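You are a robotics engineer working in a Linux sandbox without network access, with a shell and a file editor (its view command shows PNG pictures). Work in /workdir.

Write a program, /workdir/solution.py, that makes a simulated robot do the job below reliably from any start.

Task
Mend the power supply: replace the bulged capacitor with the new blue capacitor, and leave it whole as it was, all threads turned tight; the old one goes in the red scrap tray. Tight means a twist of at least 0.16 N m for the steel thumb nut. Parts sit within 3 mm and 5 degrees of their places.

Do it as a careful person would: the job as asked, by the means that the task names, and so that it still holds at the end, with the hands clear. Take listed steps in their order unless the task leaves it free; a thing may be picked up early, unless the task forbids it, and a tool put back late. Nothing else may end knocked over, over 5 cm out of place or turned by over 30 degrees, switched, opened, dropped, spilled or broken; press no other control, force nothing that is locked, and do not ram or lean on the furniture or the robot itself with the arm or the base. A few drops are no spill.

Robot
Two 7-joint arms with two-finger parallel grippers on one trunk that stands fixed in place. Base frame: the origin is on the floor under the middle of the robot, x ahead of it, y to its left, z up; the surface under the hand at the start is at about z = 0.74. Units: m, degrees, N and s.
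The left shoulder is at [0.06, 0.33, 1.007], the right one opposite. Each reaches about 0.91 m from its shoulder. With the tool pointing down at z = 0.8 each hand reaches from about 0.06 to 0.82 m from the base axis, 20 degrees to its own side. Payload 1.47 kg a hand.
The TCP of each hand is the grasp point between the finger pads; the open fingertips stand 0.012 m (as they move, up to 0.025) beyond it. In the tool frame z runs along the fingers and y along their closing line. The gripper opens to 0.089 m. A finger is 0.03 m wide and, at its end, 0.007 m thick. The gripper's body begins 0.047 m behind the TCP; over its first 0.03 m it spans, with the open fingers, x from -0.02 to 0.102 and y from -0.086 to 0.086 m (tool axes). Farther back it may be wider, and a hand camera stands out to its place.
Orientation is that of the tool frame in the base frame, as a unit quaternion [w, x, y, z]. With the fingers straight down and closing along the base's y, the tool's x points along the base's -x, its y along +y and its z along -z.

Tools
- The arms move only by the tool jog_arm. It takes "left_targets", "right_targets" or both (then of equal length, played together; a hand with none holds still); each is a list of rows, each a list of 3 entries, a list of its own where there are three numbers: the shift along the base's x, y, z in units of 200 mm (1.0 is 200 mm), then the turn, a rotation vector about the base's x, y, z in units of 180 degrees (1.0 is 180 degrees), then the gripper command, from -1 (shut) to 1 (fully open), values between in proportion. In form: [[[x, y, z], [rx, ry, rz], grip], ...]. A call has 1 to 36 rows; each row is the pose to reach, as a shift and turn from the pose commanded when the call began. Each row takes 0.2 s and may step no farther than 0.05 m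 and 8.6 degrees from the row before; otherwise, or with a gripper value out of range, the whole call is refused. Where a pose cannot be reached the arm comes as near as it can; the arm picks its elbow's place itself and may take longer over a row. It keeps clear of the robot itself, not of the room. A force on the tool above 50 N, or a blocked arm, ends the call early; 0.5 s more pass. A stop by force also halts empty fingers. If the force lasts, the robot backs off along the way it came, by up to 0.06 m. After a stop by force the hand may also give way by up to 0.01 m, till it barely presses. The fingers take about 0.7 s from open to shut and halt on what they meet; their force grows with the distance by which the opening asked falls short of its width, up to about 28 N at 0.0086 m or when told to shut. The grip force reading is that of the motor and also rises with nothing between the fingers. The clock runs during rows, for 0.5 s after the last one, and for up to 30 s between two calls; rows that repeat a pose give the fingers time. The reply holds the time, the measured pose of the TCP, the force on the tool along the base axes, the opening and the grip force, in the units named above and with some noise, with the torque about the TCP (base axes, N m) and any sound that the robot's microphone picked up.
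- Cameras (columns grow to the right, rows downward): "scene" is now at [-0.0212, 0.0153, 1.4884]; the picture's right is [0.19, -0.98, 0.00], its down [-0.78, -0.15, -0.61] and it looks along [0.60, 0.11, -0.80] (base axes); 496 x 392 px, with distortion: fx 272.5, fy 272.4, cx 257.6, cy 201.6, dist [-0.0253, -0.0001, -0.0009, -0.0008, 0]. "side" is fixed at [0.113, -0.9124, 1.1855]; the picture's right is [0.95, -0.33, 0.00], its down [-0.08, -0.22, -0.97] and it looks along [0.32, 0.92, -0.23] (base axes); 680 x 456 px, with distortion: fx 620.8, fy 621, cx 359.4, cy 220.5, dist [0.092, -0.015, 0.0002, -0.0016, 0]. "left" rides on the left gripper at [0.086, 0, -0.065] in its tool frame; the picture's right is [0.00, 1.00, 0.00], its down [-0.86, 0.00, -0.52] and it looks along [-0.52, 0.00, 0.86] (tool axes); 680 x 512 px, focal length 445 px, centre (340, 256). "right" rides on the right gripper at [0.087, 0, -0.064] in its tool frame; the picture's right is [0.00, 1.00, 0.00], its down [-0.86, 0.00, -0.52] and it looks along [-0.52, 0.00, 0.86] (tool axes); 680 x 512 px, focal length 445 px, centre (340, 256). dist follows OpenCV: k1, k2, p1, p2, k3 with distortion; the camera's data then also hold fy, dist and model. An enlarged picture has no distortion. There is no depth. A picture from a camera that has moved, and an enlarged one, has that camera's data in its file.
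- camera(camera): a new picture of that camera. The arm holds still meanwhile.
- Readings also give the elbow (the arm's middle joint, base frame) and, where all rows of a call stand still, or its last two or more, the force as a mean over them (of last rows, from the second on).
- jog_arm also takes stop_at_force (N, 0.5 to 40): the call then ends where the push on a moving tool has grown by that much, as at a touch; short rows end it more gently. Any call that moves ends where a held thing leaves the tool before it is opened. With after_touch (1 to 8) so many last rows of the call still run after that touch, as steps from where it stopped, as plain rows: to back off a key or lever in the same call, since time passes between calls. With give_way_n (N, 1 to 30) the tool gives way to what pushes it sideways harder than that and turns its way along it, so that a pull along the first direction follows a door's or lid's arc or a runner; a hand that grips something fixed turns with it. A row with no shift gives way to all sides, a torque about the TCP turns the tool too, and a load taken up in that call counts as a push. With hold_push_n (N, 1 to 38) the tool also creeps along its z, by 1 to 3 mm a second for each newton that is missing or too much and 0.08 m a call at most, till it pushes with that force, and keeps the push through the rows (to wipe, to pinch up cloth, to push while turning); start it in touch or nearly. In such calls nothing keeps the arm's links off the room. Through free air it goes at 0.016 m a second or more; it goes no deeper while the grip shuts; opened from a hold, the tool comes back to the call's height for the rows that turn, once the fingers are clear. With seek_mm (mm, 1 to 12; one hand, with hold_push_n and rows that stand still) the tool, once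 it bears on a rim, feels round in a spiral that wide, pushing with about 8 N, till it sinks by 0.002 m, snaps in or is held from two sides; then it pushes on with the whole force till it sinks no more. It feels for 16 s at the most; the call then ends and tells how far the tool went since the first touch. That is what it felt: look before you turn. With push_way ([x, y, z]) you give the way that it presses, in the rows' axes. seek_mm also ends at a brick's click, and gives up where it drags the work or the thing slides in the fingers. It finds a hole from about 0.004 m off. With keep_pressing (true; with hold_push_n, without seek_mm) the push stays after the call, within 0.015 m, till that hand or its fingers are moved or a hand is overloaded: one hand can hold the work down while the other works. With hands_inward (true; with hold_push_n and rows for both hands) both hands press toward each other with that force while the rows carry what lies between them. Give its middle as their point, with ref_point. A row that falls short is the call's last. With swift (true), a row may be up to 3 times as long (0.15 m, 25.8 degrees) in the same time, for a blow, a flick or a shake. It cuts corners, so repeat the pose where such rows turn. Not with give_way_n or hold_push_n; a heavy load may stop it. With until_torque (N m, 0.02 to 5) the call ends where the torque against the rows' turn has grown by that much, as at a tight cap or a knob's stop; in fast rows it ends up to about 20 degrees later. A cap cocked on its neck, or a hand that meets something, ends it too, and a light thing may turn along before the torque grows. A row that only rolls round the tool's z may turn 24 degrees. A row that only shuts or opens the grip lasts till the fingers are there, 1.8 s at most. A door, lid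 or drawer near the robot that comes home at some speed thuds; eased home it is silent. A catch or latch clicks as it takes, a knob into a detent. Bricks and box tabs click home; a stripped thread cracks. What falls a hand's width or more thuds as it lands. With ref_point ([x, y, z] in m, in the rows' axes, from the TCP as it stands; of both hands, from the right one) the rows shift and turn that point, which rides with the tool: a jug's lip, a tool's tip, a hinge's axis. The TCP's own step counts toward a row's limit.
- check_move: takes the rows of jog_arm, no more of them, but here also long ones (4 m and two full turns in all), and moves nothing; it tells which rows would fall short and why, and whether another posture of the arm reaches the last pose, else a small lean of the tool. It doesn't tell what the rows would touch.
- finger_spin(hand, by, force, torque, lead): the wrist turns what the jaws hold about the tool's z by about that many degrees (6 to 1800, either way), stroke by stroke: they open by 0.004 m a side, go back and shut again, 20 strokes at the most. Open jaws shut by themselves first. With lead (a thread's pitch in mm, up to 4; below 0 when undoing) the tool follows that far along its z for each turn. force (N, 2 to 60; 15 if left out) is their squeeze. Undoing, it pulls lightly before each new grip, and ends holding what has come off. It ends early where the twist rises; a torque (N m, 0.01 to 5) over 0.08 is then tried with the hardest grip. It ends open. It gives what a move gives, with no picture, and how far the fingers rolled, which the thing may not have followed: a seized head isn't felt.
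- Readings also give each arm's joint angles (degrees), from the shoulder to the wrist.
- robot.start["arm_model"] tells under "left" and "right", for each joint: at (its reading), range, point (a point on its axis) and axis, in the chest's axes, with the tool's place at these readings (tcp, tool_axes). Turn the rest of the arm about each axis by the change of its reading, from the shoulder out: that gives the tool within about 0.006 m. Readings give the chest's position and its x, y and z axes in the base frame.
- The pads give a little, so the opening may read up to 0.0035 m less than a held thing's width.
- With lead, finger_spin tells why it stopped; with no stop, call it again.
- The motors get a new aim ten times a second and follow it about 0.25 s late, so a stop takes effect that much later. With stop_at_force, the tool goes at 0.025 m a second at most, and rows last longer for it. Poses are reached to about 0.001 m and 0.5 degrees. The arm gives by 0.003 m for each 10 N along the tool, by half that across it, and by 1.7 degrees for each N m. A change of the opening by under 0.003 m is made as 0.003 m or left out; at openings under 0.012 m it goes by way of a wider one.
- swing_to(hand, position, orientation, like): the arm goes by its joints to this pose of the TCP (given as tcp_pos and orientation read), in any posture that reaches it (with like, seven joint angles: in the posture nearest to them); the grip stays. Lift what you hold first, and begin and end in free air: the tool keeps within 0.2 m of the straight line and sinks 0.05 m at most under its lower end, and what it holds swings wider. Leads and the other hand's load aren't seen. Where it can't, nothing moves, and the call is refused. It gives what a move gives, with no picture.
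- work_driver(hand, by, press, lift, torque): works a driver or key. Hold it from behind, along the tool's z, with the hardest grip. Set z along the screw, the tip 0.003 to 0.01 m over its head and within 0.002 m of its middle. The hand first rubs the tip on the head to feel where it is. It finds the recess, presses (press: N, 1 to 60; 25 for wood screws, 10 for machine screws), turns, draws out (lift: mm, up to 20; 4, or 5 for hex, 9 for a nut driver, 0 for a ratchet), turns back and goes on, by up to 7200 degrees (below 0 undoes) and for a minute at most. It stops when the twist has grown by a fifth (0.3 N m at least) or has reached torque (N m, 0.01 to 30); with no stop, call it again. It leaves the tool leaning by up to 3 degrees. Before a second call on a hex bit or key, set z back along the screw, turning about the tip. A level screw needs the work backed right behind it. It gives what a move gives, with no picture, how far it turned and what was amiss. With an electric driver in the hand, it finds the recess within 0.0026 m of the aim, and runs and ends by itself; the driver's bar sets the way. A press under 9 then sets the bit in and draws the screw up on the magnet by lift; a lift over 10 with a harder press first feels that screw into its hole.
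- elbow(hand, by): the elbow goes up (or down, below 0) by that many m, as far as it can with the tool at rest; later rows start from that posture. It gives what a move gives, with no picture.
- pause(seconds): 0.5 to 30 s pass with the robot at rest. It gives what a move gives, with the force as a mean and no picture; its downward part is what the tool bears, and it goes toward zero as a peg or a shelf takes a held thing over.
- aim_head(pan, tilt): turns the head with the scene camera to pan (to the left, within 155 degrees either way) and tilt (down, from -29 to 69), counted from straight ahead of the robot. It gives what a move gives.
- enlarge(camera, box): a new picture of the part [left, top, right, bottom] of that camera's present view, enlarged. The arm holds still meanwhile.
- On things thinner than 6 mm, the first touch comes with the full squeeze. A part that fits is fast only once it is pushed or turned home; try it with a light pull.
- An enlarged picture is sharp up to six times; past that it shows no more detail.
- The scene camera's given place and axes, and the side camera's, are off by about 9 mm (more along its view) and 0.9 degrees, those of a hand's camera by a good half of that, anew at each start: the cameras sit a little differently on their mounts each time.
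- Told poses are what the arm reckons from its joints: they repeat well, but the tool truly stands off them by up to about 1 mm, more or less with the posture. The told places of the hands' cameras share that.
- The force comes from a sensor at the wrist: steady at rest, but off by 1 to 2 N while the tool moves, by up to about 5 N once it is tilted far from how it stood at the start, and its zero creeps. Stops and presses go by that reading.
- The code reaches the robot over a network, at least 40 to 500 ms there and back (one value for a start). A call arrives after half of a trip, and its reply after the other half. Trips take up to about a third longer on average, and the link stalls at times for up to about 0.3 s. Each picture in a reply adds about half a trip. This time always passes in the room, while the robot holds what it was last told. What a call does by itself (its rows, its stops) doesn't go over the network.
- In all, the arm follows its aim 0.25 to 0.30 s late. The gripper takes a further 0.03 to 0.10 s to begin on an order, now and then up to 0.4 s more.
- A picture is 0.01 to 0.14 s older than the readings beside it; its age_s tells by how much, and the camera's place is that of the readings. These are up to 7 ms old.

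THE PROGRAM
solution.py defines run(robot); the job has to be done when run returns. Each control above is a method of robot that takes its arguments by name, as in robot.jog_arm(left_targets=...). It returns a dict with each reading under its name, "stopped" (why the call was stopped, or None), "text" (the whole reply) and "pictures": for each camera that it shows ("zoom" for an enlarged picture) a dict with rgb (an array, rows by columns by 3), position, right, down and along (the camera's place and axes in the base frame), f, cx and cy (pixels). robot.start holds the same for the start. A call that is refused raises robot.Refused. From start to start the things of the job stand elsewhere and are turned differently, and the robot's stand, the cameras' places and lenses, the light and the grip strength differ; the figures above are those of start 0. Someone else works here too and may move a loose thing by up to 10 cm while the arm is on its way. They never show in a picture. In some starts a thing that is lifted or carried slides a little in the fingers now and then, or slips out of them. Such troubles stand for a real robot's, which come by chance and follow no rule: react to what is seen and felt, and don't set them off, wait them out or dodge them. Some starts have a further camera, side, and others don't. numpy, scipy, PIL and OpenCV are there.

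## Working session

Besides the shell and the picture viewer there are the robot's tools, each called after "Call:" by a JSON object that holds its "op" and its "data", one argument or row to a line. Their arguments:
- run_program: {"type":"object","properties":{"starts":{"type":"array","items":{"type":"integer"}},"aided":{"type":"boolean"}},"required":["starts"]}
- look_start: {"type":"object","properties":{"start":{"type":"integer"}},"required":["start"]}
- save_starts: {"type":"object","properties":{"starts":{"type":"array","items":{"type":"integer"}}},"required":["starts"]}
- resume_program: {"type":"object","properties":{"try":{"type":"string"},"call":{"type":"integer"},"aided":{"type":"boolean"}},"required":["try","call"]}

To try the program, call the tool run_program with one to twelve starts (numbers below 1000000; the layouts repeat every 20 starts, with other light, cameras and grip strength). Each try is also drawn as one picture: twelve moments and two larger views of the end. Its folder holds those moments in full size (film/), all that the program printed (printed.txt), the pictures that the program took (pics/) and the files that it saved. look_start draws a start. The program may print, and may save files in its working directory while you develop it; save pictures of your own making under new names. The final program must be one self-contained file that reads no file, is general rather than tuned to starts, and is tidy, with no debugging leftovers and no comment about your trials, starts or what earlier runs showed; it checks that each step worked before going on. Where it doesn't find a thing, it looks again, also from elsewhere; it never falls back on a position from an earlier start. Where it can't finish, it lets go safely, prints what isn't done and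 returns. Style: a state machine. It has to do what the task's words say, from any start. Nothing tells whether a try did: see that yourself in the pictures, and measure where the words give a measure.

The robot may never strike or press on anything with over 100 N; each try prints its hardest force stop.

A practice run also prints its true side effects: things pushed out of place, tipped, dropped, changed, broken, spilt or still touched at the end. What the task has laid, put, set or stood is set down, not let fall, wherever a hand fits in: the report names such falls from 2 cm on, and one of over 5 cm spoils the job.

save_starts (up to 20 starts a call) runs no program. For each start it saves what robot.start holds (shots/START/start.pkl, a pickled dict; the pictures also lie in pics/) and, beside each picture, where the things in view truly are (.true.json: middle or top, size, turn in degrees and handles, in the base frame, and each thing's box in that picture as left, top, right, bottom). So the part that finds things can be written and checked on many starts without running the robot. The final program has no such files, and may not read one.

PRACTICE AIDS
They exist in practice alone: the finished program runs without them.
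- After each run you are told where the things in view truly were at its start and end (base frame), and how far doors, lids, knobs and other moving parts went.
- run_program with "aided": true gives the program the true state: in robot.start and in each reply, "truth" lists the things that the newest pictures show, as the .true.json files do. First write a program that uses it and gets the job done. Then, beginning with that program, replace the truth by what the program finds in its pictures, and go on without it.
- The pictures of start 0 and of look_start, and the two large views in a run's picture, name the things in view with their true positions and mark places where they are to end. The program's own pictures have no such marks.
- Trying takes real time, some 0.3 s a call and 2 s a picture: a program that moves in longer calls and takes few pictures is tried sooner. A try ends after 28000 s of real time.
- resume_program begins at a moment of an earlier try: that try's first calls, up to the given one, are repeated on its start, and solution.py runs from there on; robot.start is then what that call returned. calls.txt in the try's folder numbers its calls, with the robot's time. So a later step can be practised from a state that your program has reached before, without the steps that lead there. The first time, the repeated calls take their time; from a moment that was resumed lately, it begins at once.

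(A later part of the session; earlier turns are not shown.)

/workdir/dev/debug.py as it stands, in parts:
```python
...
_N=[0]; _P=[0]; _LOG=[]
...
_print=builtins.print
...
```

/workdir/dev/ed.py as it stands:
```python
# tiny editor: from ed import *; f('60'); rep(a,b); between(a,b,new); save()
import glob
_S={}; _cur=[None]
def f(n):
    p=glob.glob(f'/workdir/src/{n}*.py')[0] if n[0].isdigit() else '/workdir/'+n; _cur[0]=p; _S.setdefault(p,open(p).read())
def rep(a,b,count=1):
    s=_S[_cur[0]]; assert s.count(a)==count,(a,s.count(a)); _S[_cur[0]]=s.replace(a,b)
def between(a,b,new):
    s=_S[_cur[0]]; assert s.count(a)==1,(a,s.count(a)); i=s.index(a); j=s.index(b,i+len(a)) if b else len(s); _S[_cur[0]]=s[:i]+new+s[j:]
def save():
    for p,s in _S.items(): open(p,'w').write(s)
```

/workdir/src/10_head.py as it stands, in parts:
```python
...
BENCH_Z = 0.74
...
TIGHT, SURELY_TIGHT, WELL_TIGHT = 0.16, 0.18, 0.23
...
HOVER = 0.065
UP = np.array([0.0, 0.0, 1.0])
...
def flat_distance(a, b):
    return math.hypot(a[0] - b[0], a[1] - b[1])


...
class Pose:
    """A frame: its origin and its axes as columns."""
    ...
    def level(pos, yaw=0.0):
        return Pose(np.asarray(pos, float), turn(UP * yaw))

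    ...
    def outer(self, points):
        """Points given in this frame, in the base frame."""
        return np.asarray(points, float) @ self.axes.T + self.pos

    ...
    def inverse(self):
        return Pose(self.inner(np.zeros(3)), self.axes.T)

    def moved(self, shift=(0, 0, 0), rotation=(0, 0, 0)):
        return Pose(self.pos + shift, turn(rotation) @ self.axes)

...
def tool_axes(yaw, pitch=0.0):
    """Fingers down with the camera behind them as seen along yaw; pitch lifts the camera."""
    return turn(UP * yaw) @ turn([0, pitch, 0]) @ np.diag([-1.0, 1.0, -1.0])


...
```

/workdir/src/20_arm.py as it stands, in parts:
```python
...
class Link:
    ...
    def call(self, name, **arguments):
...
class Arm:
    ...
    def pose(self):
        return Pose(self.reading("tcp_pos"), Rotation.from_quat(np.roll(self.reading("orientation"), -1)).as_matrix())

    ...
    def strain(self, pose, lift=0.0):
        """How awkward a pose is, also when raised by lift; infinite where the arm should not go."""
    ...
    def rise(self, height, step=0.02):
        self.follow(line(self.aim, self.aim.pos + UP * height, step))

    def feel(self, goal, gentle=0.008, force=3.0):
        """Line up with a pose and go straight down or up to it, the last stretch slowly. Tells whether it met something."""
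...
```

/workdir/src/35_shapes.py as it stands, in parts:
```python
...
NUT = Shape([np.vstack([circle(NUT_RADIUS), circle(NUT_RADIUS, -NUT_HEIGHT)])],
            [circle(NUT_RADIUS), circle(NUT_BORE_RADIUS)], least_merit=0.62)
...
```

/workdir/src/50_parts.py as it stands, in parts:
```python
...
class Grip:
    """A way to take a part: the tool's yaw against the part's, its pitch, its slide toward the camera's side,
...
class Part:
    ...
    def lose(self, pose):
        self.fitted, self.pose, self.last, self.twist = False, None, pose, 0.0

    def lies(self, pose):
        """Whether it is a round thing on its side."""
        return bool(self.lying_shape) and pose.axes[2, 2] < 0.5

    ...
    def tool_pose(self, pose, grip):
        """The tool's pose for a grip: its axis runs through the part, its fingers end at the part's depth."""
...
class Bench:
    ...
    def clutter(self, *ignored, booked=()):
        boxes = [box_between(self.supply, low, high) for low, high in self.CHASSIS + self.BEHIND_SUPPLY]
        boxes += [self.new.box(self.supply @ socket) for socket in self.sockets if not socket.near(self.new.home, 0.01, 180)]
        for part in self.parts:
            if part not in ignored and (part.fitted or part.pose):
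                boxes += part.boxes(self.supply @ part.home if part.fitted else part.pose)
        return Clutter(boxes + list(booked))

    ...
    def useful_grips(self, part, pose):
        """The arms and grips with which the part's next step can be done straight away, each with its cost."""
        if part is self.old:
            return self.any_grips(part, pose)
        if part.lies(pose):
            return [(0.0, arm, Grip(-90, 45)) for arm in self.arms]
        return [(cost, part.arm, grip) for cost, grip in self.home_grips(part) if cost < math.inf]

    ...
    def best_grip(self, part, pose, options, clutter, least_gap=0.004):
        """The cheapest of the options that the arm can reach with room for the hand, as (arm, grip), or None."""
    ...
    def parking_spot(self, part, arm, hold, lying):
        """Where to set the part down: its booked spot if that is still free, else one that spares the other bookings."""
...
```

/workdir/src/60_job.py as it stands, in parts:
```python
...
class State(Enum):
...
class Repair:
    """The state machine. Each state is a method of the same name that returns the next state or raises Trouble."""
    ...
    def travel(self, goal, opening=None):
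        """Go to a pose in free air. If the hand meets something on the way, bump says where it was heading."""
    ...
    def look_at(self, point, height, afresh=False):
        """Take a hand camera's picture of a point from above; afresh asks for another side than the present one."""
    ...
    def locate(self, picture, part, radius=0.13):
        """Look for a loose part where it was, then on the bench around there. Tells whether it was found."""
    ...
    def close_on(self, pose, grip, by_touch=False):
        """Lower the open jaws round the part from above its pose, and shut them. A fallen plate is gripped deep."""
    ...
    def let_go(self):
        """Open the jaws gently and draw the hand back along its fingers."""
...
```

```bash
cd /workdir && sed -n 421,1000p src/60_job.py
```

```text
        """The hand has met something unforeseen: see where the loose things lie now."""
        place, self.bump, self.bench.blocked = self.bump.pos, None, []
        for picture in self.look_round(place):
            self.keep_track(picture, 0.11)
        return State.PLAN

    # ---- states: handling loose parts

    def fetch(self):
        """Take a part from the bench, with the grip for its next step if there is room and reach for that."""
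        part, bench = self.part, self.bench
        if part.pose is None:
            return State.SEARCH
        useful = striped = None
        for looks in range(5):
            if part is bench.old and bench.in_tray(part):
                return State.CHECK_TRAY
            clutter = bench.clutter(part)
            options = [] if part.astray or part.in_the_way else bench.useful_grips(part, part.pose)
            useful = bench.best_grip(part, part.pose, options, clutter, 0.0 if useful else 0.004)
            choice = useful or bench.best_grip(part, part.pose, bench.any_grips(part, part.pose), clutter, -0.003)
            if choice is None:
                return State.MAKE_ROOM
            arm, grip = choice
            hover = part.tool_pose(part.pose, grip).moved(UP * HOVER)
            opening = part.width(part.pose, grip) + 2 * grip.play
            if looks and arm is self.arm and arm.pose.near(hover, 0.015, 12) and abs(opening - arm.opening) < 0.002:
                break
            self.use(arm)
            self.travel(hover, opening)
            picture = arm.look()
            if not self.locate(picture, part):
                return State.SEARCH
            self.keep_track(picture, 0.0)
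            if part is bench.new and not part.lies(part.pose) and not (striped and striped.near(part.pose, 0.005, 5)):
                striped = part.pose = self.facing_stripe(picture, part.pose)
        else:
            raise Trouble(f"the {part.name} does not keep its place")
        self.close_on(part.pose, grip, by_touch=part.lies(part.pose) or part.height < 0.01)
        arm.rise(0.02, 0.007)
        part.in_the_way = part.hemmed_in = False
        if part is bench.old:
            return State.SCRAP_OLD
        if not useful or part.lies(part.pose) or not (part is bench.new or bench.new.fitted):
            return State.PARK
        return State.PLUG_IN if part is bench.new else State.START_NUT if part.shape is NUT else State.PUT_ON

    def make_room(self):
        """No hand can get at the part: have a neighbour moved away if that helps, else the part dragged out."""
        neighbour = None if self.part.in_the_way else self.bench.hindrance(self.part)
        if neighbour is None:
            return State.DRAG_OUT
        neighbour.in_the_way, self.part.hemmed_in = True, True
        return State.PLAN

    def drag_out(self):
        """Slide a part that no hand can get at into the open, with the shut fingertips pressed on its top."""
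        part = self.part
        if not self.locate(self.look_at(part.pose.pos, max(BENCH_Z + 0.2, part.pose.pos[2] + 0.1), afresh=True), part):
            return State.SEARCH
        choice = self.bench.best_drag(part)
        if choice is None:
            raise Trouble(f"no hand can get at the {part.name}")
        arm, tool, shift = choice
        self.use(arm)
        self.travel(tool.moved(UP * HOVER), 0.0)
        if not arm.feel(tool.moved(-UP * 0.01), gentle=0.025) or arm.pose.pos[2] > tool.pos[2] + 0.015:
            raise Trouble(f"the fingertips did not find the top of the {part.name}")
        arm.follow([arm.aim] * 4 + line(arm.aim, arm.aim.pos + shift * (1 + part.lies(part.pose)), 0.004),
                   hold_push_n=4, push_way=(-UP).tolist())
        arm.rise(0.03, 0.01)
        part.lose(part.pose.moved(shift))
        return State.SEARCH

    def park(self):
        """Set the held part down on the bench; a capacitor held aslant is stood on its plug."""
        part = self.part
        lying = part.lies(self.arm.pose @ self.hold.inverse()) and self.grip.pitch < 45
        spot = self.bench.parking_spot(part, self.arm, self.hold, lying)
        if spot is None:
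            raise Trouble(f"there is no room for the {part.name}")
        part.spot = None
        self.set_down(spot)
        return State.PLAN

    # ---- states: taking the supply apart

    def nut_on_stud(self):
        """Hover over the nut's stud; tells where the nut's top is if it shows there, else None."""
        nut, arm = self.part, self.part.arm
        self.use(arm)
        home = self.bench.home(nut)
        for end in (0, 0.6):
            self.travel(self.nut_tool(home.pos, end).moved(UP * 0.035), 2 * NUT_RADIUS + 0.012)
            picture = arm.look()
            sighting = picture.find(NUT, home, 0.012, free_height=True)
            if sighting.sure and flat_distance(sighting.pose.pos, home.pos) < 0.003:
                down = sighting.pose.pos[2] < NUT_TOP_Z + 0.0015
                return picture.fit(NUT, home).pose.pos if down else at_height(home.pos, sighting.pose.pos[2])
        return None

    def missing(self):
        """Note that the part is not in its place in the supply."""
        self.part.lose(self.bench.home(self.part))
        return State.SEARCH

    def nut_tool(self, top, end):
        """The tool's pose on a nut at one end of a stroke (1: counter-clockwise, -1: clockwise) or in its middle."""
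        nut = self.part
        return nut.tool_pose(Pose.level(top, nut.arm.easy_yaw(top) + end * self.bench.sweep(nut)), Grip(0, nut.pitch))

    def wind_to(self, top, end):
        """Open the jaws round the nut and go to an end of the stroke."""
        arm, goal = self.arm, self.nut_tool(top, end)
        arm.opening, arm.load_width, aim = 2 * NUT_RADIUS + 0.012, None, arm.aim
        angle = arm.wrist_angle(goal) - arm.wrist_angle(aim)
        angle += wrap(split_axes(goal.axes)[0] - split_axes(aim.axes)[0] - angle)
        above = aim.pos[2] > goal.pos[2] + 0.005
        arm.follow([aim] + screw(goal.at(aim.pos[2]) if above else goal, top, -angle, 20, lead=0)[::-1], swift=True)
        if above and arm.feel(goal):
            raise Trouble(f"the fingers did not get down round the {self.part.name}")

    def stroke(self, top, way):
        """The poses of a whole stroke with shut jaws (way 1: undoing, -1: tightening)."""
        self.arm.opening, self.arm.load_width = 0.0, 2 * NUT_RADIUS
        return screw(self.arm.aim, top, way * 2 * self.bench.sweep(self.part), 8.3 if self.part.pitch else 20)

    def undo_nut(self):
        nut, arm, top = self.part, self.part.arm, self.nut_on_stud()
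        if top is None:
            return self.missing()
        lead = THREAD_PITCH * self.bench.sweep(nut) / 180
        nut.twist = 0.0
        for _ in range(math.ceil(12 * THREAD_PITCH / lead)):
            self.wind_to(top, -1)
            fast = self.is_fast(arm.support, self.stroke(top, 1)[1:])
            top = at_height(top, min(top[2] + lead, STUD_TIP_Z + NUT_HEIGHT - 0.002))
            if not fast:
                rise = arm.pose.pos[2] - self.nut_tool(top, 1).pos[2]
                self.take_over(Pose.level(top + UP * rise, split_axes(arm.pose.axes)[0]), Grip(0, nut.pitch))
                return State.PARK
        raise Trouble(f"the {nut.name} does not come off")

    def plate_on_studs(self):
        """Hover over the plate's place in the supply; tells its pose if it lies flat there, else None."""
        plate = self.part
        self.use(plate.arm)
        home, grip = self.bench.home(plate), self.bench.home_grip(plate)
        self.travel(plate.tool_pose(home, grip).moved(UP * HOVER), plate.width(home, grip) + 2 * grip.play)
        sighting = self.arm.look().find(plate.shape, home, 0.008, 3, free_height=True)
        return sighting.pose.at(home.pos[2]) if sighting.sure and sighting.pose.near(home, 0.0035, 1.5) else None

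    def lift_off(self):
        plate, pose = self.part, self.plate_on_studs()
        if pose is None:
            return self.missing()
        self.close_on(pose, self.bench.lifting_grip(plate))
        self.arm.rise(STUD_TIP_Z + 0.008 - pose.pos[2] + plate.height, 0.004 + plate.height / 15)
        return State.PARK

    def look_at_sockets(self, arm):
        self.use(arm)
        middle = arm.supply.at(CAP_TOP_Z)
        along = min((middle.yaw, middle.yaw + 180), key=lambda yaw: abs(wrap(yaw - arm.easy_yaw(middle.pos))))
        self.travel(arm.drawn_in(Pose(middle.pos + UP * 0.075 + 0.005 * heading(along), tool_axes(along))), JAW_OPEN)
        return arm.look()

    def find_old(self):
        bench, old = self.bench, self.bench.old
        picture = self.look_at_sockets(bench.plates[-1].arm)
        rim = circle(CAP_RADIUS - 0.0015, -0.001)
        brownness = [picture.share(BROWN, self.arm.supply @ socket, rim) - picture.share(BLUE, self.arm.supply @ socket, rim)
                     for socket in bench.sockets]
        if np.diff(sorted(brownness))[-1] < 0.3:
            raise Trouble("no capacitor stands out as the bulged one")
        old.home = bench.new.home = bench.sockets[int(np.argmax(brownness))]
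        for cap in (old, bench.new):
            bench.assign(cap)
        return State.UNPLUG

    def unplug(self):
        cap = self.part
        self.use(cap.arm)
        home, grip = self.bench.home(cap), self.bench.home_grip(cap)
        self.travel(cap.tool_pose(home, grip).moved(UP * 0.05), 2 * (CAP_RADIUS + grip.play))
        self.close_on(home, grip)
        self.arm.rise(0.025, 0.002)
        return State.SCRAP_OLD if cap is self.bench.old else State.PARK

    def scrap_old(self):
        bench, arm, old, tray = self.bench, self.arm, self.bench.old, self.bench.tray
        lying = old.lies(arm.pose @ self.hold.inverse())
        for looks in range(4):
            spots = [old.resting(tray.pose.pos, yaw, lying, TRAY_FLOOR_Z) for yaw in range(0, 360, 10)]
            spots = [spot.moved(at_height(spot.axes[:, 2], 0) * CAP_LENGTH / 2) for spot in spots]
            clutter = bench.clutter(old, tray)
            costs = [arm.strain(spot @ self.hold, HOVER) + arm.way_to(spot @ self.hold)
                     + 200 * max(0.0, 0.014 - bench.hand_gap(clutter, spot @ self.hold, arm.width + 0.014)) for spot in spots]
            if min(costs) == math.inf:
                return State.PARK
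            spot = spots[int(np.argmin(costs))]
            hover = (spot @ self.hold).moved(UP * 0.045)
            if looks and flat_distance(arm.pose.pos, hover.pos) < 0.02:
                break
            self.travel(arm.drawn_in(hover))
            if not self.locate(arm.look(load=[self.hold.inner(solid) for solid in old.shape.solids]), tray):
                return State.PARK
        self.set_down(spot)
        return State.CHECK_TRAY

    def check_tray(self):
        """See whether the old capacitor is in the tray."""
        old, tray = self.bench.old, self.bench.tray
        picture = self.look_at(tray.pose.pos, BENCH_Z + 0.18)
        if not self.locate(picture, tray):
            return State.PLAN
        old.pose = old.pose or old.resting(tray.pose.pos, floor=TRAY_FLOOR_Z)
        self.scrapped = self.locate(picture, old) and self.bench.in_tray(old)
        return State.PLAN

    # ---- states: putting it together

    def line_up(self, home, rise, gap):
        """Hover by rise over the part's place, see how it sits in the fingers, and line it up by gap over its place."""
        self.travel((home @ self.hold).moved(UP * rise))
        self.measure_hold()
        seat = home @ self.hold
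        if self.arm.feel(seat.moved(UP * gap), gentle=0.002):
            raise Trouble(f"the {self.part.name} met something on its way in")
        return seat

    def plug_in(self):
        cap, arm = self.part, self.arm
        seat = self.line_up(self.bench.home(cap), 0.03, PLUG_LENGTH + 0.003)
        free = arm.support
        arm.feel(seat, gentle=0.02)
        if arm.pose.pos[2] > seat.pos[2] + PLUG_LENGTH - 0.0005:
            arm.press(10, seek_mm=4)
            arm.follow(arm.route(arm.aim, seat.at(arm.aim.pos[2])))
        for push in (20, 27, 34):
            arm.press(push, rows=10)
            self.unload(free)
            arm.reckon(arm.pose, True)
            arm.follow(arm.route(arm.aim, seat.at(arm.aim.pos[2])))
            if arm.pose.pos[2] < seat.pos[2] + 0.002 and self.is_fast(free):
                break
        else:
            raise Trouble("the new capacitor does not click home")
        cap.fitted = True
        self.let_go()
        picture = self.look_at_sockets(arm)
        home = self.bench.home(cap)
        sighting = picture.find(NEW_CAP, home, 0.006)
        if not sighting.sure or not self.facing_stripe(picture, sighting.pose).near(home, 0.0025, 3.5):
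            print("the new capacitor does not stand true in its socket")
            return State.UNPLUG
        return State.PLAN

    def put_on(self):
        plate, arm = self.part, self.arm
        home = self.bench.home(plate)
        tips = STUD_TIP_Z - home.pos[2] + (0.003 if plate.shape is COVER else plate.height)
        seat = self.line_up(home, STUD_TIP_Z + 0.012 - home.pos[2] + plate.height, tips + 0.003)
        for miss in [radius * heading(home.yaw + angle) for radius, step in ((0.0, 360), (0.001, 60), (0.002, 30))
                     for angle in range(30, 390, step)]:
            arm.feel(seat.moved(miss - UP * 0.004), gentle=0.04)
            if arm.pose.pos[2] < seat.pos[2] + 0.005:
                break
            arm.rise(seat.pos[2] + tips + 0.003 - arm.aim.pos[2])
        else:
            raise Trouble(f"the {plate.name} does not go over the studs")
        plate.fitted, arm.supply = True, arm.supply.moved(miss)
        self.let_go()
        return State.PLAN if self.plate_on_studs() else self.missing()

    def start_nut(self):
        """Set the nut on its stud and turn it until the thread has caught."""
        nut, arm = self.part, self.arm
        top = at_height(self.bench.home(nut).pos, STUD_TIP_Z + NUT_HEIGHT)
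        on_tip = Pose.level(top, arm.easy_yaw(top) + self.bench.sweep(nut) - self.grip.yaw)
        for _ in range(3):
            seat = self.line_up(on_tip, 0.014, 0.003)
            free = arm.support
            arm.feel(seat.moved(-UP * 0.008), gentle=0.012)
            if arm.pose.pos[2] > seat.pos[2] - 0.001:
                arm.press(4, seek_mm=3)
            arm.follow(self.stroke(top, -1), hold_push_n=3, push_way=(-UP).tolist())
            self.unload(free)
            if self.is_fast(free):
                nut.fitted, nut.pose = True, arm.pose @ self.hold.inverse()
                self.hold = None
                return State.TIGHTEN
        raise Trouble(f"the thread of the {nut.name} does not catch")

    def tighten(self):
        nut, arm = self.part, self.part.arm
        top = nut.pose.pos if arm is self.arm and arm.loaded else self.nut_on_stud()
        if top is None:
            return self.missing()
        top = at_height(self.bench.home(nut).pos, top[2])
        lead = THREAD_PITCH * self.bench.sweep(nut) / 180
        firm_strokes = 0
        for _ in range(math.ceil(12 * THREAD_PITCH / lead)):
            self.wind_to(top, 1)
            slack = self.twist_about(top)
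            if arm.follow(self.stroke(top, -1), until_torque=0.1):
                firm_strokes += 1
                for _ in range(16):
                    arm.follow(screw(arm.aim, top, -3.5, 3.5)[1:] * 3)
                    nut.twist = max(nut.twist, self.twist_about(top) - slack)
                    if nut.twist > WELL_TIGHT or arm.wrist_angle(arm.pose) < -self.bench.sweep(nut) - 8:
                        break
            top = at_height(top, max(top[2] - lead, NUT_TOP_Z))
            if nut.twist > WELL_TIGHT or firm_strokes == 3 and nut.twist > SURELY_TIGHT or firm_strokes == 5:
                break
        self.let_go()
        if nut.twist < SURELY_TIGHT:
            raise Trouble(f"the {nut.name} does not get tight")
        top = self.nut_on_stud()
        if top is None:
            return self.missing()
        if top[2] > NUT_TOP_Z + 0.0025:
            print(f"the {nut.name} binds before it is down")
            return State.UNDO_NUT
        return State.PLAN

    def twist_about(self, axis):
        """The counter-clockwise torque on the tool about the vertical through a point."""
        arm = self.arm
        return float((arm.reading("wrist_torque") + np.cross(arm.pose.pos - axis, arm.reading("force")))[2])

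    # ---- states: the end, and trouble

    def inspect(self):
        self.check_tray()
        if not self.scrapped or self.bench.tray.pose is None:
            return State.PLAN
        self.travel(self.arm.rest_pose, JAW_OPEN)
        print("The supply is mended: " + ", ".join(f"{nut.name} {nut.twist:.2f} N m" for nut in self.bench.nuts))
        return State.DONE

    def recover(self):
        """Get the hand free: a part that it still holds goes back on the bench."""
        arm, part = self.arm, self.part
        if self.hold and arm.loaded and not arm.feel(arm.aim.moved(UP * 0.02), force=8):
            return State.PARK
        if self.hold:
            part.lose(arm.pose @ self.hold.inverse())
            self.let_go()
            return State.SEARCH
        arm.jaws(min(max(arm.opening, arm.width + 0.012), JAW_OPEN))
        if arm.pose.pos[2] < BENCH_Z + 0.18:
            arm.rise(0.04)
        return State.PLAN

    def give_up(self):
        bench = self.bench
        try:
            if self.hold and self.arm.loaded:
                self.arm.feel(self.arm.aim.at(BENCH_Z))
                self.let_go()
            self.hold = None
            self.arm.jaws(JAW_OPEN)
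            if bench.supply:
                self.travel(self.arm.rest_pose)
        except Trouble as trouble:
            print(f"could not clear the hands: {trouble}")
        undone = [f"the {part.name} is not in its place" for part in (bench.new, *bench.plates, *bench.nuts) if not part.fitted]
        undone += [f"the {nut.name} is not known to be tight" for nut in bench.nuts if nut.twist < TIGHT]
        undone += [] if self.scrapped else ["the bulged capacitor is not in the scrap tray"]
        print("Not done: " + "; ".join(undone or ["the last check"]))
        return State.DONE


def run(robot):
    Repair(robot).run()
```

```bash
cd /workdir && sed -n 148,196p src/20_arm.py; cat dev/build.sh; cat dev/debug.py; cat dev/x_drop.py; cat dev/stress.sh; cat dev/x_flip.py
```

```text
            if not self.follow(path, stop_at_force=force):
                return False
            if abs(goal.pos[2] - self.pose.pos[2]) < gentle + 0.001:
                break
        return True

    def press(self, force, rows=4, **options):
        """Push straight down with a force."""
        self.follow([self.aim] * rows, hold_push_n=force, push_way=(-UP).tolist(), **options)

    def raise_elbow(self):
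        """Bring the elbow back over the line from shoulder to wrist, where the joints have most room."""
        across = np.cross(UP, heading(self.easy_yaw(self.pose.outer([0, 0, -self.WRIST_TO_TCP]))))
        if abs((self.reading("elbow") - self.shoulder) @ across) > 0.085:
            self.link.call("elbow", hand=self.side, by=0.2)
            self.reckon(self.aim, False)

    @property
    def twisted(self):
        """Whether the first joint has wound itself round toward its end."""
        return abs(self.reading("joint angles")[0]) > 115

    def untwist(self):
        """Go up and swing into the plain posture there, if the robot finds a way."""
        pose = self.drawn_in(self.aim.at(max(self.aim.pos[2], BENCH_Z + 0.29)))
        self.follow(line(self.aim, pose.pos, 0.03))
        plain = [-self.sign * bearing(pose.pos - self.shoulder), 0, 0, 110, 0, 70, self.sign * self.wrist_angle(pose)]
        with suppress(Trouble):
            self.link.call("swing_to", hand=self.side, position=pose.pos.tolist(), like=plain,
                           orientation=np.roll(Rotation.from_matrix(pose.axes).as_quat(), 1).tolist())
        self.reckon(self.pose, True)

    def jaws(self, opening):
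        self.opening, self.load_width = opening, None
        self.follow([self.aim])

    def squeeze(self, least, most):
        """Shut the jaws on a thing whose width lies in this range."""
        self.jaws(0.0)
        if not max(least - 0.005, 0.002) < self.width < most + 0.002:
            raise Trouble(f"the {self.side} jaws stand at {self.width * 1000:.0f} mm, not at {most * 1000:.0f}")

    def look(self, at_load=False, load=()):
        """Take a picture. For one of the load the arm first comes to rest; otherwise fingers and load are masked out."""
        if at_load:
            self.link.call("pause", seconds=0.5)
        data = self.link.call("camera", camera=self.side)["pictures"][self.side]
        blinds = [] if at_load else [finger_points(self.width, 1), finger_points(self.width, -1), *load]
        return Picture(data, self.mount, [self.pose.outer(blind) for blind in blinds])
#!/bin/bash
# build.sh [final | dev | resume RUN CALL]
cd /workdir
cat src/[0-9]*.py > solution.py
[ "$1" = final ] && exit 0
cat dev/debug.py >> solution.py
[ -n "$EXTRA" ] && cat $EXTRA >> solution.py
if [ "$1" = resume ]; then python3 - "$2" "$3" >> solution.py <<'PY'
import sys,pickle,base64
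d=pickle.load(open(f'/workdir/runs/{sys.argv[1]}/snap/{sys.argv[2]}.pkl','rb')); m=pickle.load(open('/workdir/shots/0/start.pkl','rb'))['arm_model']
print('_RESUME=%r'%base64.b64encode(pickle.dumps((d,m,int(sys.argv[2])))))
PY
fi
python3 -m py_compile solution.py


# ================= dev only
import pickle, os, traceback, time as _time
np.set_printoptions(precision=4, suppress=True, linewidth=170)
_N=[0]; _P=[0]; _LOG=[]
def _dump(name,obj):
    if not os.environ.get('REPLAY'):
        with open(name,'ab') as f: pickle.dump(obj,f)
def log(*a):
    line=' '.join(str(x) for x in a)
    if os.environ.get('REPLAY'): _print(line)
    else:
        with open('log.txt','a') as f: f.write(line+'\n')
import builtins
_print=builtins.print
def print(*a):
    log('PRINT',*a)
    if not os.environ.get('REPLAY'): _print(_N[0],*a)
_call0=Link.call
def _call(self,name,**kw):
    r=_call0(self,name,**kw); _N[0]+=1
    rec={k:v for k,v in r.items() if k!='pictures'}
    rec['pictures']={c:dict(p,rgb=None) for c,p in r.get('pictures',{}).items()}
    for p in r.get('pictures',{}).values(): p['n']=_N[0]
    _dump('rec.pkl',(name,kw,rec))
    if name=='jog_arm':
        h='left' if 'left_targets' in kw else 'right'; rows=kw[h+'_targets']; T=Pose(np.array(r[h+'_tcp_pos']),Rotation.from_quat(np.roll(r[h+'_orientation'],-1)).as_matrix()); y,l=split_axes(T.axes)
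        log(f"  {_N[0]} t={r['t']:.1f} {h[0]} n={len(rows)} d={(np.array(rows[-1][0])*200).round(1)} r={np.linalg.norm(rows[-1][1])*180:.1f} {({k:v for k,v in kw.items() if 'targets' not in k and k!='push_way'}) or ''} p={T.pos} y={y:.1f} l={l[:2].round(1)} F={r[h+'_force']} Tz={r[h+'_wrist_torque'][2]} w={r[h+'_gripper_width']} g={r[h+'_gripper_force']} J7={r[h+'_joint angles'][6]:.0f} J4={r[h+'_joint angles'][3]:.0f}", ('STOP '+r['stopped'][:110]) if r.get('stopped') else '', *[l for l in r['text'].split('\n') if l.startswith('heard') or 'short' in l])
    else: log(f"  {_N[0]} {name} {kw}")
    return r
Link.call=_call
_NAMES={id(v):k for k,v in list(globals().items()) if isinstance(v,Shape)}
_find0=Picture.find
def _find(self,shape,pose,radius,*a,**k):
    t=_time.process_time(); s=_find0(self,shape,pose,radius,*a,**k)
    _dump('fits.pkl',(self.data.get('n'),_NAMES[id(shape)],self.eye,self.axes,s.pose.pos,s.pose.axes,s.merit,s.seen))
    log(f"     fit {_NAMES[id(shape)]} pic{self.data.get('n')} r={radius:.2f} {s.pose.pos} d={((s.pose.pos-pose.pos)*1000).round(1)} yaw={s.pose.yaw:.2f} sup={s.support:.2f} seen={s.seen:.2f} tint={s.tint:.2f} {'OK' if s.sure else 'no'} {_time.process_time()-t:.1f}s")
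    return s
Picture.find=_find
def _wrap(name):
    f=getattr(Repair,name)
    def g(self,*a,**k):
        if name!='plan': log(f"== {name} {self.part.name if self.part else ''} (call {_N[0]}, t={self.link.readings['t']:.0f})")
        if name=='plan' and not os.environ.get('REPLAY'):
            os.makedirs('snap',exist_ok=True); robot=self.link.robot; rd=self.link.readings
            try: pickle.dump(_freeze(self),open(f'snap/{_N[0]}.pkl','wb'))
            finally: pass
        return f(self,*a,**k)
    setattr(Repair,name,g)
def _freeze(J):
    B=J.bench; P=lambda p:p and (p.pos,p.axes)
    return dict(arm=J.arms.index(J.arm),scrapped=J.scrapped,supply=P(B.supply),front=B.front,left=B.left,
        arms=[(a.opening,a.mount,P(a.supply)) for a in J.arms],
        parts=[(P(p.home),P(p.pose),P(p.spot),p.fitted,p.arm and J.arms.index(p.arm),p.pitch,p.twist) for p in B.parts],last=[P(p.last) for p in B.parts])
def _thaw(J,d):
    B=J.bench; P=lambda p:p and Pose(*p)
    J.arm=J.arms[d['arm']]; J.scrapped=d['scrapped']; B.supply=P(d['supply']); B.front=d['front']; B.left=d['left']
    for a,(o,m,s) in zip(J.arms,d['arms']): a.opening,a.mount,a.supply=o,m,P(s)
    for p,(h,po,sp,f,a,pi,tw) in zip(B.parts,d['parts']): p.home,p.pose,p.spot,p.fitted,p.arm,p.pitch,p.twist=P(h),P(po),P(sp),f,(None if a is None else J.arms[a]),pi,tw
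    for p,l in zip(B.parts,d.get('last',[])): p.last=P(l)
for _s in State:
    if _s is not State.DONE: _wrap(_s.name.lower())
_RESUME=None
def run(robot):
    if 'arm_model' in robot.start: _dump('start.pkl',{k:v for k,v in robot.start.items() if k!='pictures'})
    try:
        if _RESUME:
            import base64
            d,model,n=pickle.loads(base64.b64decode(_RESUME)); robot.start.setdefault('arm_model',model); _N[0]=n
            J=Repair(robot); _thaw(J,d); J.run(State.PLAN)
        else: Repair(robot).run()
    except Exception:
        print(traceback.format_exc()[-900:])

# stress test: drop the held part at random points of its carry; the program has to recover
import random
_rng=random.Random(os.urandom(8))
_DROP=dict(__DROP__)   # part-name fragment -> how many drops
_travel0=Repair.travel
def _travel(J,goal,opening=None):
    key=J.hold and J.part and next((k for k,n in _DROP.items() if k in J.part.name and n>0),None)
    arm=J.arm
    if not key or flat_distance(arm.aim.pos,goal.pos)<.06 or (J.part.pose and J.part.shape in PLATES and J.part.askew(J.part.pose) and _rng.random()<.7): return _travel0(J,goal,opening)
    got=[]; arm.follow=lambda path,**k: got.append(path)
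    try: _travel0(J,goal)
    except Trouble: pass
    del arm.follow
    path=got[0]; S=J.bench.supply
    ok=[i for i,p in enumerate(path[:33]) if abs(S.inner(p.pos)[0])<.17 and -.09<S.inner(p.pos)[1]<.17 and flat_distance(p.pos,arm.aim.pos)>.015]
    if not ok: return _travel0(J,goal,opening)
    _DROP[key]-=1; k=_rng.choice(ok); o=arm.aim; rows=[]; path=path+[path[-1]]*3
    for i,p in enumerate(path[:k+3]):
        rows.append([((p.pos-o.pos)/.2).tolist(),(turn_between(o.axes,p.axes)/180).tolist(),-1 if i<k+1 else 2*(arm.width+.007)/JAW_OPEN-1])
    J.link.call('jog_arm',**{arm.side+'_targets':rows}); arm.opening=arm.width; arm.load_width=None; arm.reckon(arm.pose,True)
    t=[x for x in J.link.call('camera',camera='scene').get('truth',[]) if J.part.name.split()[-1] in x['name'] and 'centre' in x]
    t=min(t,key=lambda x:flat_distance(x['centre'],path[k].pos)) if t else None
    _print(_N[0],'DROP',J.part.name,t and (S.inner(t['centre']).round(3),round(wrap(t['yaw']-S.yaw)),t['tilt']))
    raise Trouble('')
Repair.travel=_travel; Repair.MOST_TROUBLES=9; Repair.MOST_VISITS=30
_STOP=__STOP__
_plan0=Repair.plan
def _plan(J):
    s=_plan0(J)
    return State.DONE if s.name in _STOP and not any(_DROP.values()) or J.bench.plates[0].fitted and J.bench.new.fitted and 'NUTS' not in _STOP else s
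Repair.plan=_plan
#!/bin/bash
# stress.sh RUN CALL "strip=2,bar=2" "('FIND_OLD',)"
cd /workdir; sed "s/__DROP__/$3/; s/__STOP__/$4/" dev/x_drop.py > dev/x_tmp.py; EXTRA=dev/x_tmp.py dev/build.sh resume $1 $2

# test: lay a parked nut on its side, let the program stand it up; repeat until it is upside down, then go on
_plan0=Repair.plan; _S={'n':0}
def _tilt(J,nut):
    t=[x for x in J.link.call('camera',camera=J.arm.side).get('truth',[]) if 'nut' in x['name']]
    t=min(t,key=lambda x:flat_distance(x['centre'],nut.pose.pos)) if t else None
    _print(_N[0],'NUT',t and (t['centre'],t['yaw'],t['tilt']),nut.pose.pos); return t and t['tilt']
def _plan(J):
    s=_plan0(J); nut=J.part; B=J.bench
    if s is State.FETCH and nut in B.nuts and nut.pose and not nut.lies(nut.pose) and not _S.get('done'):
        J.locate(J.look_at(nut.pose.pos,BENCH_Z+.1),nut)
        if _tilt(J,nut)>150 or _S['n']>=4: _S['done']=True; return s
        _S['n']+=1; arm=J.arm
        opts=[(0,arm,Grip(y,45)) for y in range(0,360,10)]
        arm,grip=B.best_grip(nut,nut.pose,opts,B.clutter(nut))
        J.travel(nut.tool_pose(nut.pose,grip).moved(UP*HOVER),.037); J.close_on(nut.pose,grip); arm.rise(.03)
        y=nut.pose.yaw+grip.yaw
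        J.travel(Pose(arm.aim.pos,tool_axes(y,-45))); arm.feel(arm.aim.moved(-UP*.05),gentle=.04); p=arm.pose@J.hold.inverse(); J.let_go()
        nut.lose(Pose.level(p.pos)); nut.spot=None
        return State.SEARCH
    if s is State.FETCH and nut in B.nuts and nut.pose and nut.lies(nut.pose): _tilt(J,nut)
    return State.DONE if _S.get('done') and any(n.twist>TIGHT for n in B.nuts) else s
Repair.plan=_plan; Repair.MOST_VISITS=30
```

```bash
cd /workdir && dev/build.sh final && python3 -m py_compile solution.py && wc solution.py && ls runs | tail -5
```

```text
 1942 11272 99979 solution.py
034_start18
034_start19
034_start2
034_start6
035_start15
```

Call:
{"op": "run_program", "data": {
  "starts": [20,21,23]
}}

```text
start 20: the program ran to its end; ended at 802 s after 327 calls; force stops 0; side effects: none; picture: runs/036_start20/film.png
truly, at the start (base frame, m): green capacitor cover middle [0.545, 0.165, 0.821], turned -90.0 degrees; blue capacitor middle [0.457, 0.005, 0.753], turned -39.0 degrees; steel thumb nut middle [0.545, 0.247, 0.858], turned -90.0 degrees; steel thumb nut middle [0.545, 0.083, 0.858], turned -90.0 degrees; red scrap tray top [0.424, 0.287, 0.744], turned -81.0 degrees; red scrap tray middle [0.424, 0.287, 0.754], turned -81.0 degrees; small plywood block middle [0.55, -0.04, 0.749], turned -90.0 degrees; power supply chassis middle [0.59, 0.165, 0.8], turned -90.0 degrees
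truly, at the end (base frame, m): green capacitor cover middle [0.545, 0.165, 0.821], turned -90.0 degrees; blue capacitor middle [0.545, 0.165, 0.81], turned -90.0 degrees; steel thumb nut middle [0.545, 0.247, 0.858], turned 147.0 degrees; steel thumb nut middle [0.545, 0.083, 0.858], turned 112.0 degrees; bulged capacitor middle [0.426, 0.288, 0.771], turned -70.0 degrees; red scrap tray top [0.424, 0.287, 0.744], turned -81.0 degrees; red scrap tray middle [0.424, 0.287, 0.754], turned -81.0 degrees
The supply is mended: left thumb nut 0.23 N m, right thumb nut 0.26 N m

start 21: the program ran to its end; ended at 732 s after 316 calls; force stops 0; side effects: none; picture: runs/036_start21/film.png
truly, at the start (base frame, m): green capacitor cover middle [0.545, 0.065, 0.821], turned -90.0 degrees; blue capacitor middle [0.623, -0.18, 0.753], turned -31.0 degrees; steel thumb nut middle [0.545, 0.147, 0.858], turned -90.0 degrees; steel thumb nut middle [0.545, -0.017, 0.858], turned -90.0 degrees; red scrap tray top [0.358, 0.073, 0.744], turned -57.0 degrees; small plywood block middle [0.55, -0.14, 0.749], turned -90.0 degrees; red scrap tray middle [0.358, 0.073, 0.754], turned -57.0 degrees; power supply chassis middle [0.59, 0.065, 0.8], turned -90.0 degrees
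truly, at the end (base frame, m): green capacitor cover middle [0.545, 0.065, 0.821], turned -90.0 degrees; blue capacitor middle [0.545, 0.065, 0.81], turned -90.0 degrees; steel thumb nut middle [0.545, 0.147, 0.858], turned 85.0 degrees; steel thumb nut middle [0.545, -0.017, 0.858], turned 98.0 degrees; bulged capacitor middle [0.357, 0.074, 0.771], turned -100.0 degrees; red scrap tray top [0.358, 0.073, 0.744], turned -57.0 degrees
The supply is mended: left thumb nut 0.37 N m, right thumb nut 0.26 N m

start 23: the program ran to its end; ended at 800 s after 328 calls; force stops 0; side effects: none; picture: runs/036_start23/film.png
truly, at the start (base frame, m): green capacitor cover middle [0.545, 0.015, 0.821], turned -90.0 degrees; blue capacitor middle [0.485, -0.152, 0.753], turned 31.0 degrees; steel thumb nut middle [0.545, 0.097, 0.858], turned -90.0 degrees; steel thumb nut middle [0.545, -0.067, 0.858], turned -90.0 degrees; red scrap tray top [0.362, 0.003, 0.744], turned -77.0 degrees; small plywood block middle [0.55, -0.19, 0.749], turned -90.0 degrees; red scrap tray middle [0.362, 0.003, 0.754], turned -77.0 degrees; power supply chassis middle [0.59, 0.015, 0.8], turned -90.0 degrees
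truly, at the end (base frame, m): green capacitor cover middle [0.545, 0.015, 0.821], turned -90.0 degrees; blue capacitor middle [0.545, 0.015, 0.81], turned -90.0 degrees; steel thumb nut middle [0.545, 0.097, 0.858], turned 55.0 degrees; steel thumb nut middle [0.545, -0.067, 0.858], turned -106.0 degrees; bulged capacitor middle [0.359, 0.003, 0.771], turned -100.0 degrees; red scrap tray top [0.362, 0.003, 0.744], turned -77.0 degrees
The supply is mended: left thumb nut 0.23 N m, right thumb nut 0.29 N m
```

View /workdir/runs/036_start21/film.png

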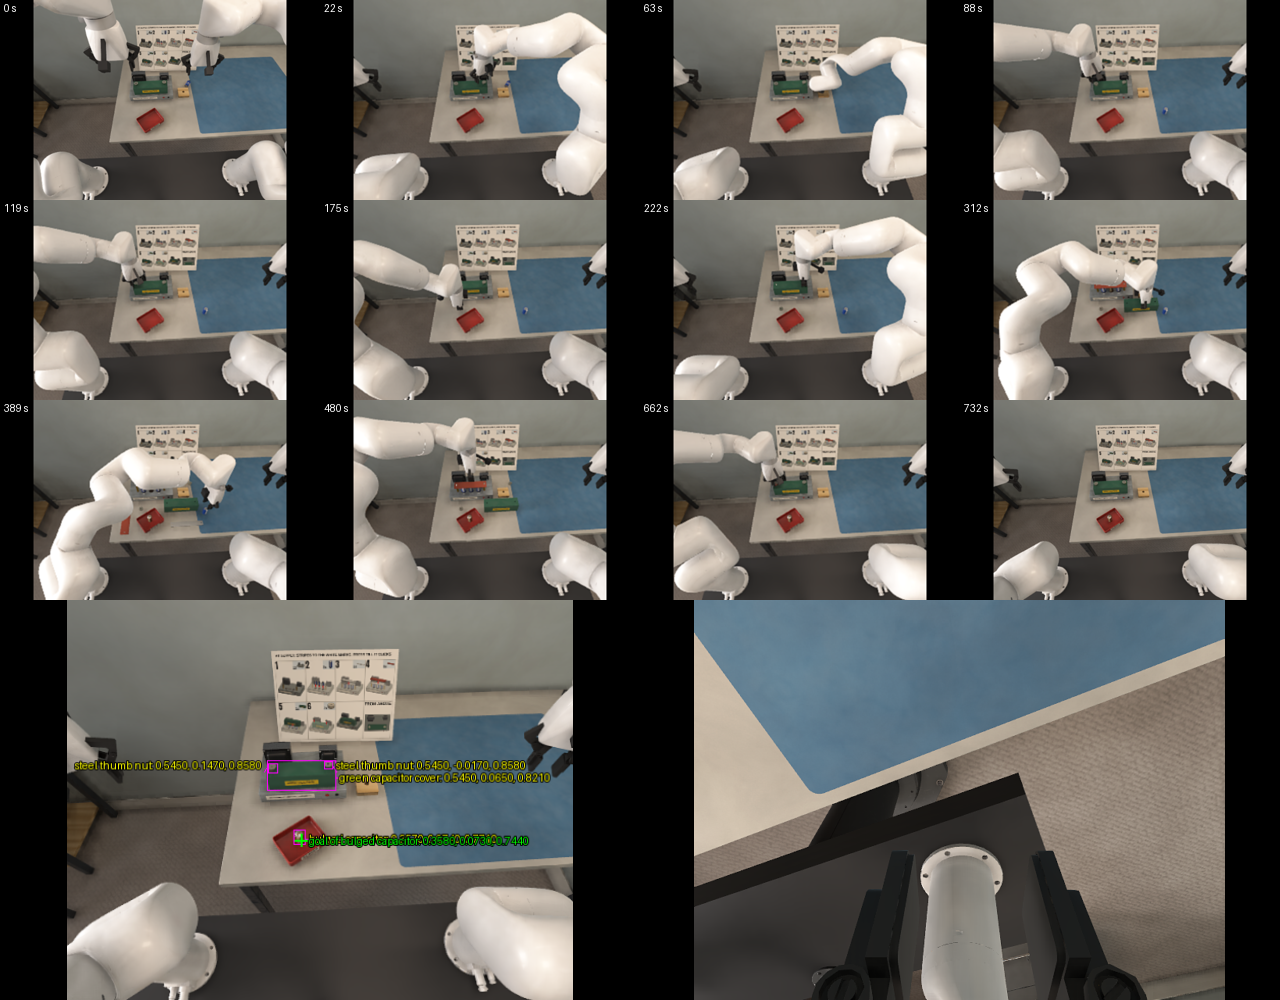

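```bash
cd /workdir && cp solution.py dev/fallback_036.py; ls runs/036_start21 runs/036_start21/film; tail -5 runs/036_start21/calls.txt
```

```text
runs/036_start21:
calls.txt
film
film.png
pics
printed.txt
solution.py

runs/036_start21/film:
00_0s.png
01_22s.png
02_63s.png
03_88s.png
04_119s.png
05_175s.png
06_222s.png
07_312s.png
08_389s.png
09_480s.png
10_662s.png
11_732s.png
312 726.5 s jog_arm
313 726.5 s camera
314 728.6 s jog_arm
315 728.6 s camera
316 732.2 s jog_arm
```

```bash
cd /workdir && PYTHONPATH=dev python3 - <<'E'
from ed import *
f('50')
rep("""            return [(0.0, arm, Grip(-90, 45)) for arm in self.arms]
""","""            grips = [Grip(yaw, 55, 0.006) for yaw in (90, -90)] if part.shape is NUT else [Grip(-90, 45)]
            return [(0.0, arm, grip) for arm in self.arms for grip in grips]
""")
save()
E
cat > dev/x_flip.py <<'E'

# test: lay a parked nut on its side, let the program stand it up; repeat until it is upside down, then go on
_plan0=Repair.plan; _S={'n':0}
def _tilt(J,nut):
    t=[x for x in J.link.call('camera',camera=J.arm.side).get('truth',[]) if 'nut' in x['name']]
    t=min(t,key=lambda x:flat_distance(x['centre'],nut.pose.pos)) if t else None
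    _print(_N[0],'NUT',t and (t['centre'],t['yaw'],t['tilt']),nut.pose.pos); return t and t['tilt']
def _plan(J):
    s=_plan0(J); nut=J.part; B=J.bench
    if s is State.FETCH and nut in B.nuts and nut.pose and not nut.lies(nut.pose) and not _S.get('done'):
        J.locate(J.look_at(nut.pose.pos,BENCH_Z+.1),nut)
        if _tilt(J,nut)>150 or _S['n']>=5: _S['done']=True; return s
        _S['n']+=1; arm=J.arm
        opts=[(random.random()+3*(arm.strain(Pose(nut.pose.pos+UP*.03,tool_axes(nut.pose.yaw+y,-35)))>.5),arm,Grip(y,55,.015)) for y in range(0,360,10)]
        arm,grip=B.best_grip(nut,nut.pose,opts,B.clutter(nut))
        J.travel(nut.tool_pose(nut.pose,grip).moved(UP*HOVER),.037); J.close_on(nut.pose,grip); arm.rise(.03)
        spot=B.parking_spot(nut,arm,J.hold,False) if 0 else None
        y=nut.pose.yaw+grip.yaw; tip=arm.aim.outer([0,0,.022]); A=tool_axes(y,-35)
        J.travel(Pose(tip-A[:,2]*.022,A)); arm.feel(arm.aim.moved(-UP*.05),gentle=.04); p=arm.pose@J.hold.inverse(); J.let_go()
        nut.lose(Pose.level(p.pos)); nut.spot=None
        return State.SEARCH
    if s is State.FETCH and nut in B.nuts and nut.pose and nut.lies(nut.pose): _tilt(J,nut)
    return State.DONE if _S.get('done') and any(n.twist>TIGHT for n in B.nuts) else s
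import random
Repair.plan=_plan; Repair.MOST_VISITS=30
E
EXTRA=dev/x_flip.py dev/build.sh resume 034_start15 223
```

```text
(no output)
```

Call:
{"op": "resume_program", "data": {
  "try": "034_start15",
  "call": 223,
  "aided": true
}}

```text
start 15: the program ran to its end; ended at 837 s after 99 calls; force stops 0; side effects: none; picture: runs/037_start15/film.png
truly, at the start (base frame, m): green capacitor cover middle [0.595, 0.015, 0.821], turned -90.0 degrees; blue capacitor middle [0.689, -0.178, 0.753], turned 42.0 degrees; steel thumb nut middle [0.595, 0.097, 0.858], turned -90.0 degrees; steel thumb nut middle [0.595, -0.067, 0.858], turned -90.0 degrees; red scrap tray top [0.431, 0.029, 0.744], turned -114.0 degrees; red scrap tray middle [0.431, 0.029, 0.754], turned -114.0 degrees; small plywood block middle [0.6, -0.19, 0.749], turned -90.0 degrees; power supply chassis middle [0.64, 0.015, 0.8], turned -90.0 degrees
truly, at the end (base frame, m): 
227 NUT ([0.52, -0.244, 0.747], 40.0, 0) [ 0.52   -0.2433  0.754 ]
242 NUT ([0.513, -0.243, 0.752], 39.0, 90) [ 0.5124 -0.2347  0.7518]
251 NUT ([0.513, -0.243, 0.752], 39.0, 90) [ 0.5161 -0.2431  0.754 ]
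268 NUT ([0.519, -0.243, 0.747], 2.0, 180) [ 0.5205 -0.2407  0.754 ]
299 start_nut: jog_arm was refused: row 2 steps farther than a row can; nothing moved
302 park: the right thumb nut did not come to rest where it should
305 park: the right thumb nut did not come to rest where it should
308 park: the right thumb nut did not come to rest where it should
311 park: the right thumb nut did not come to rest where it should
314 park: the right thumb nut did not come to rest where it should
321 Not done: the left thumb nut is not in its place; the right thumb nut is not in its place; the left thumb nut is not known to be tight; the right thumb nut is not known to be tight
```

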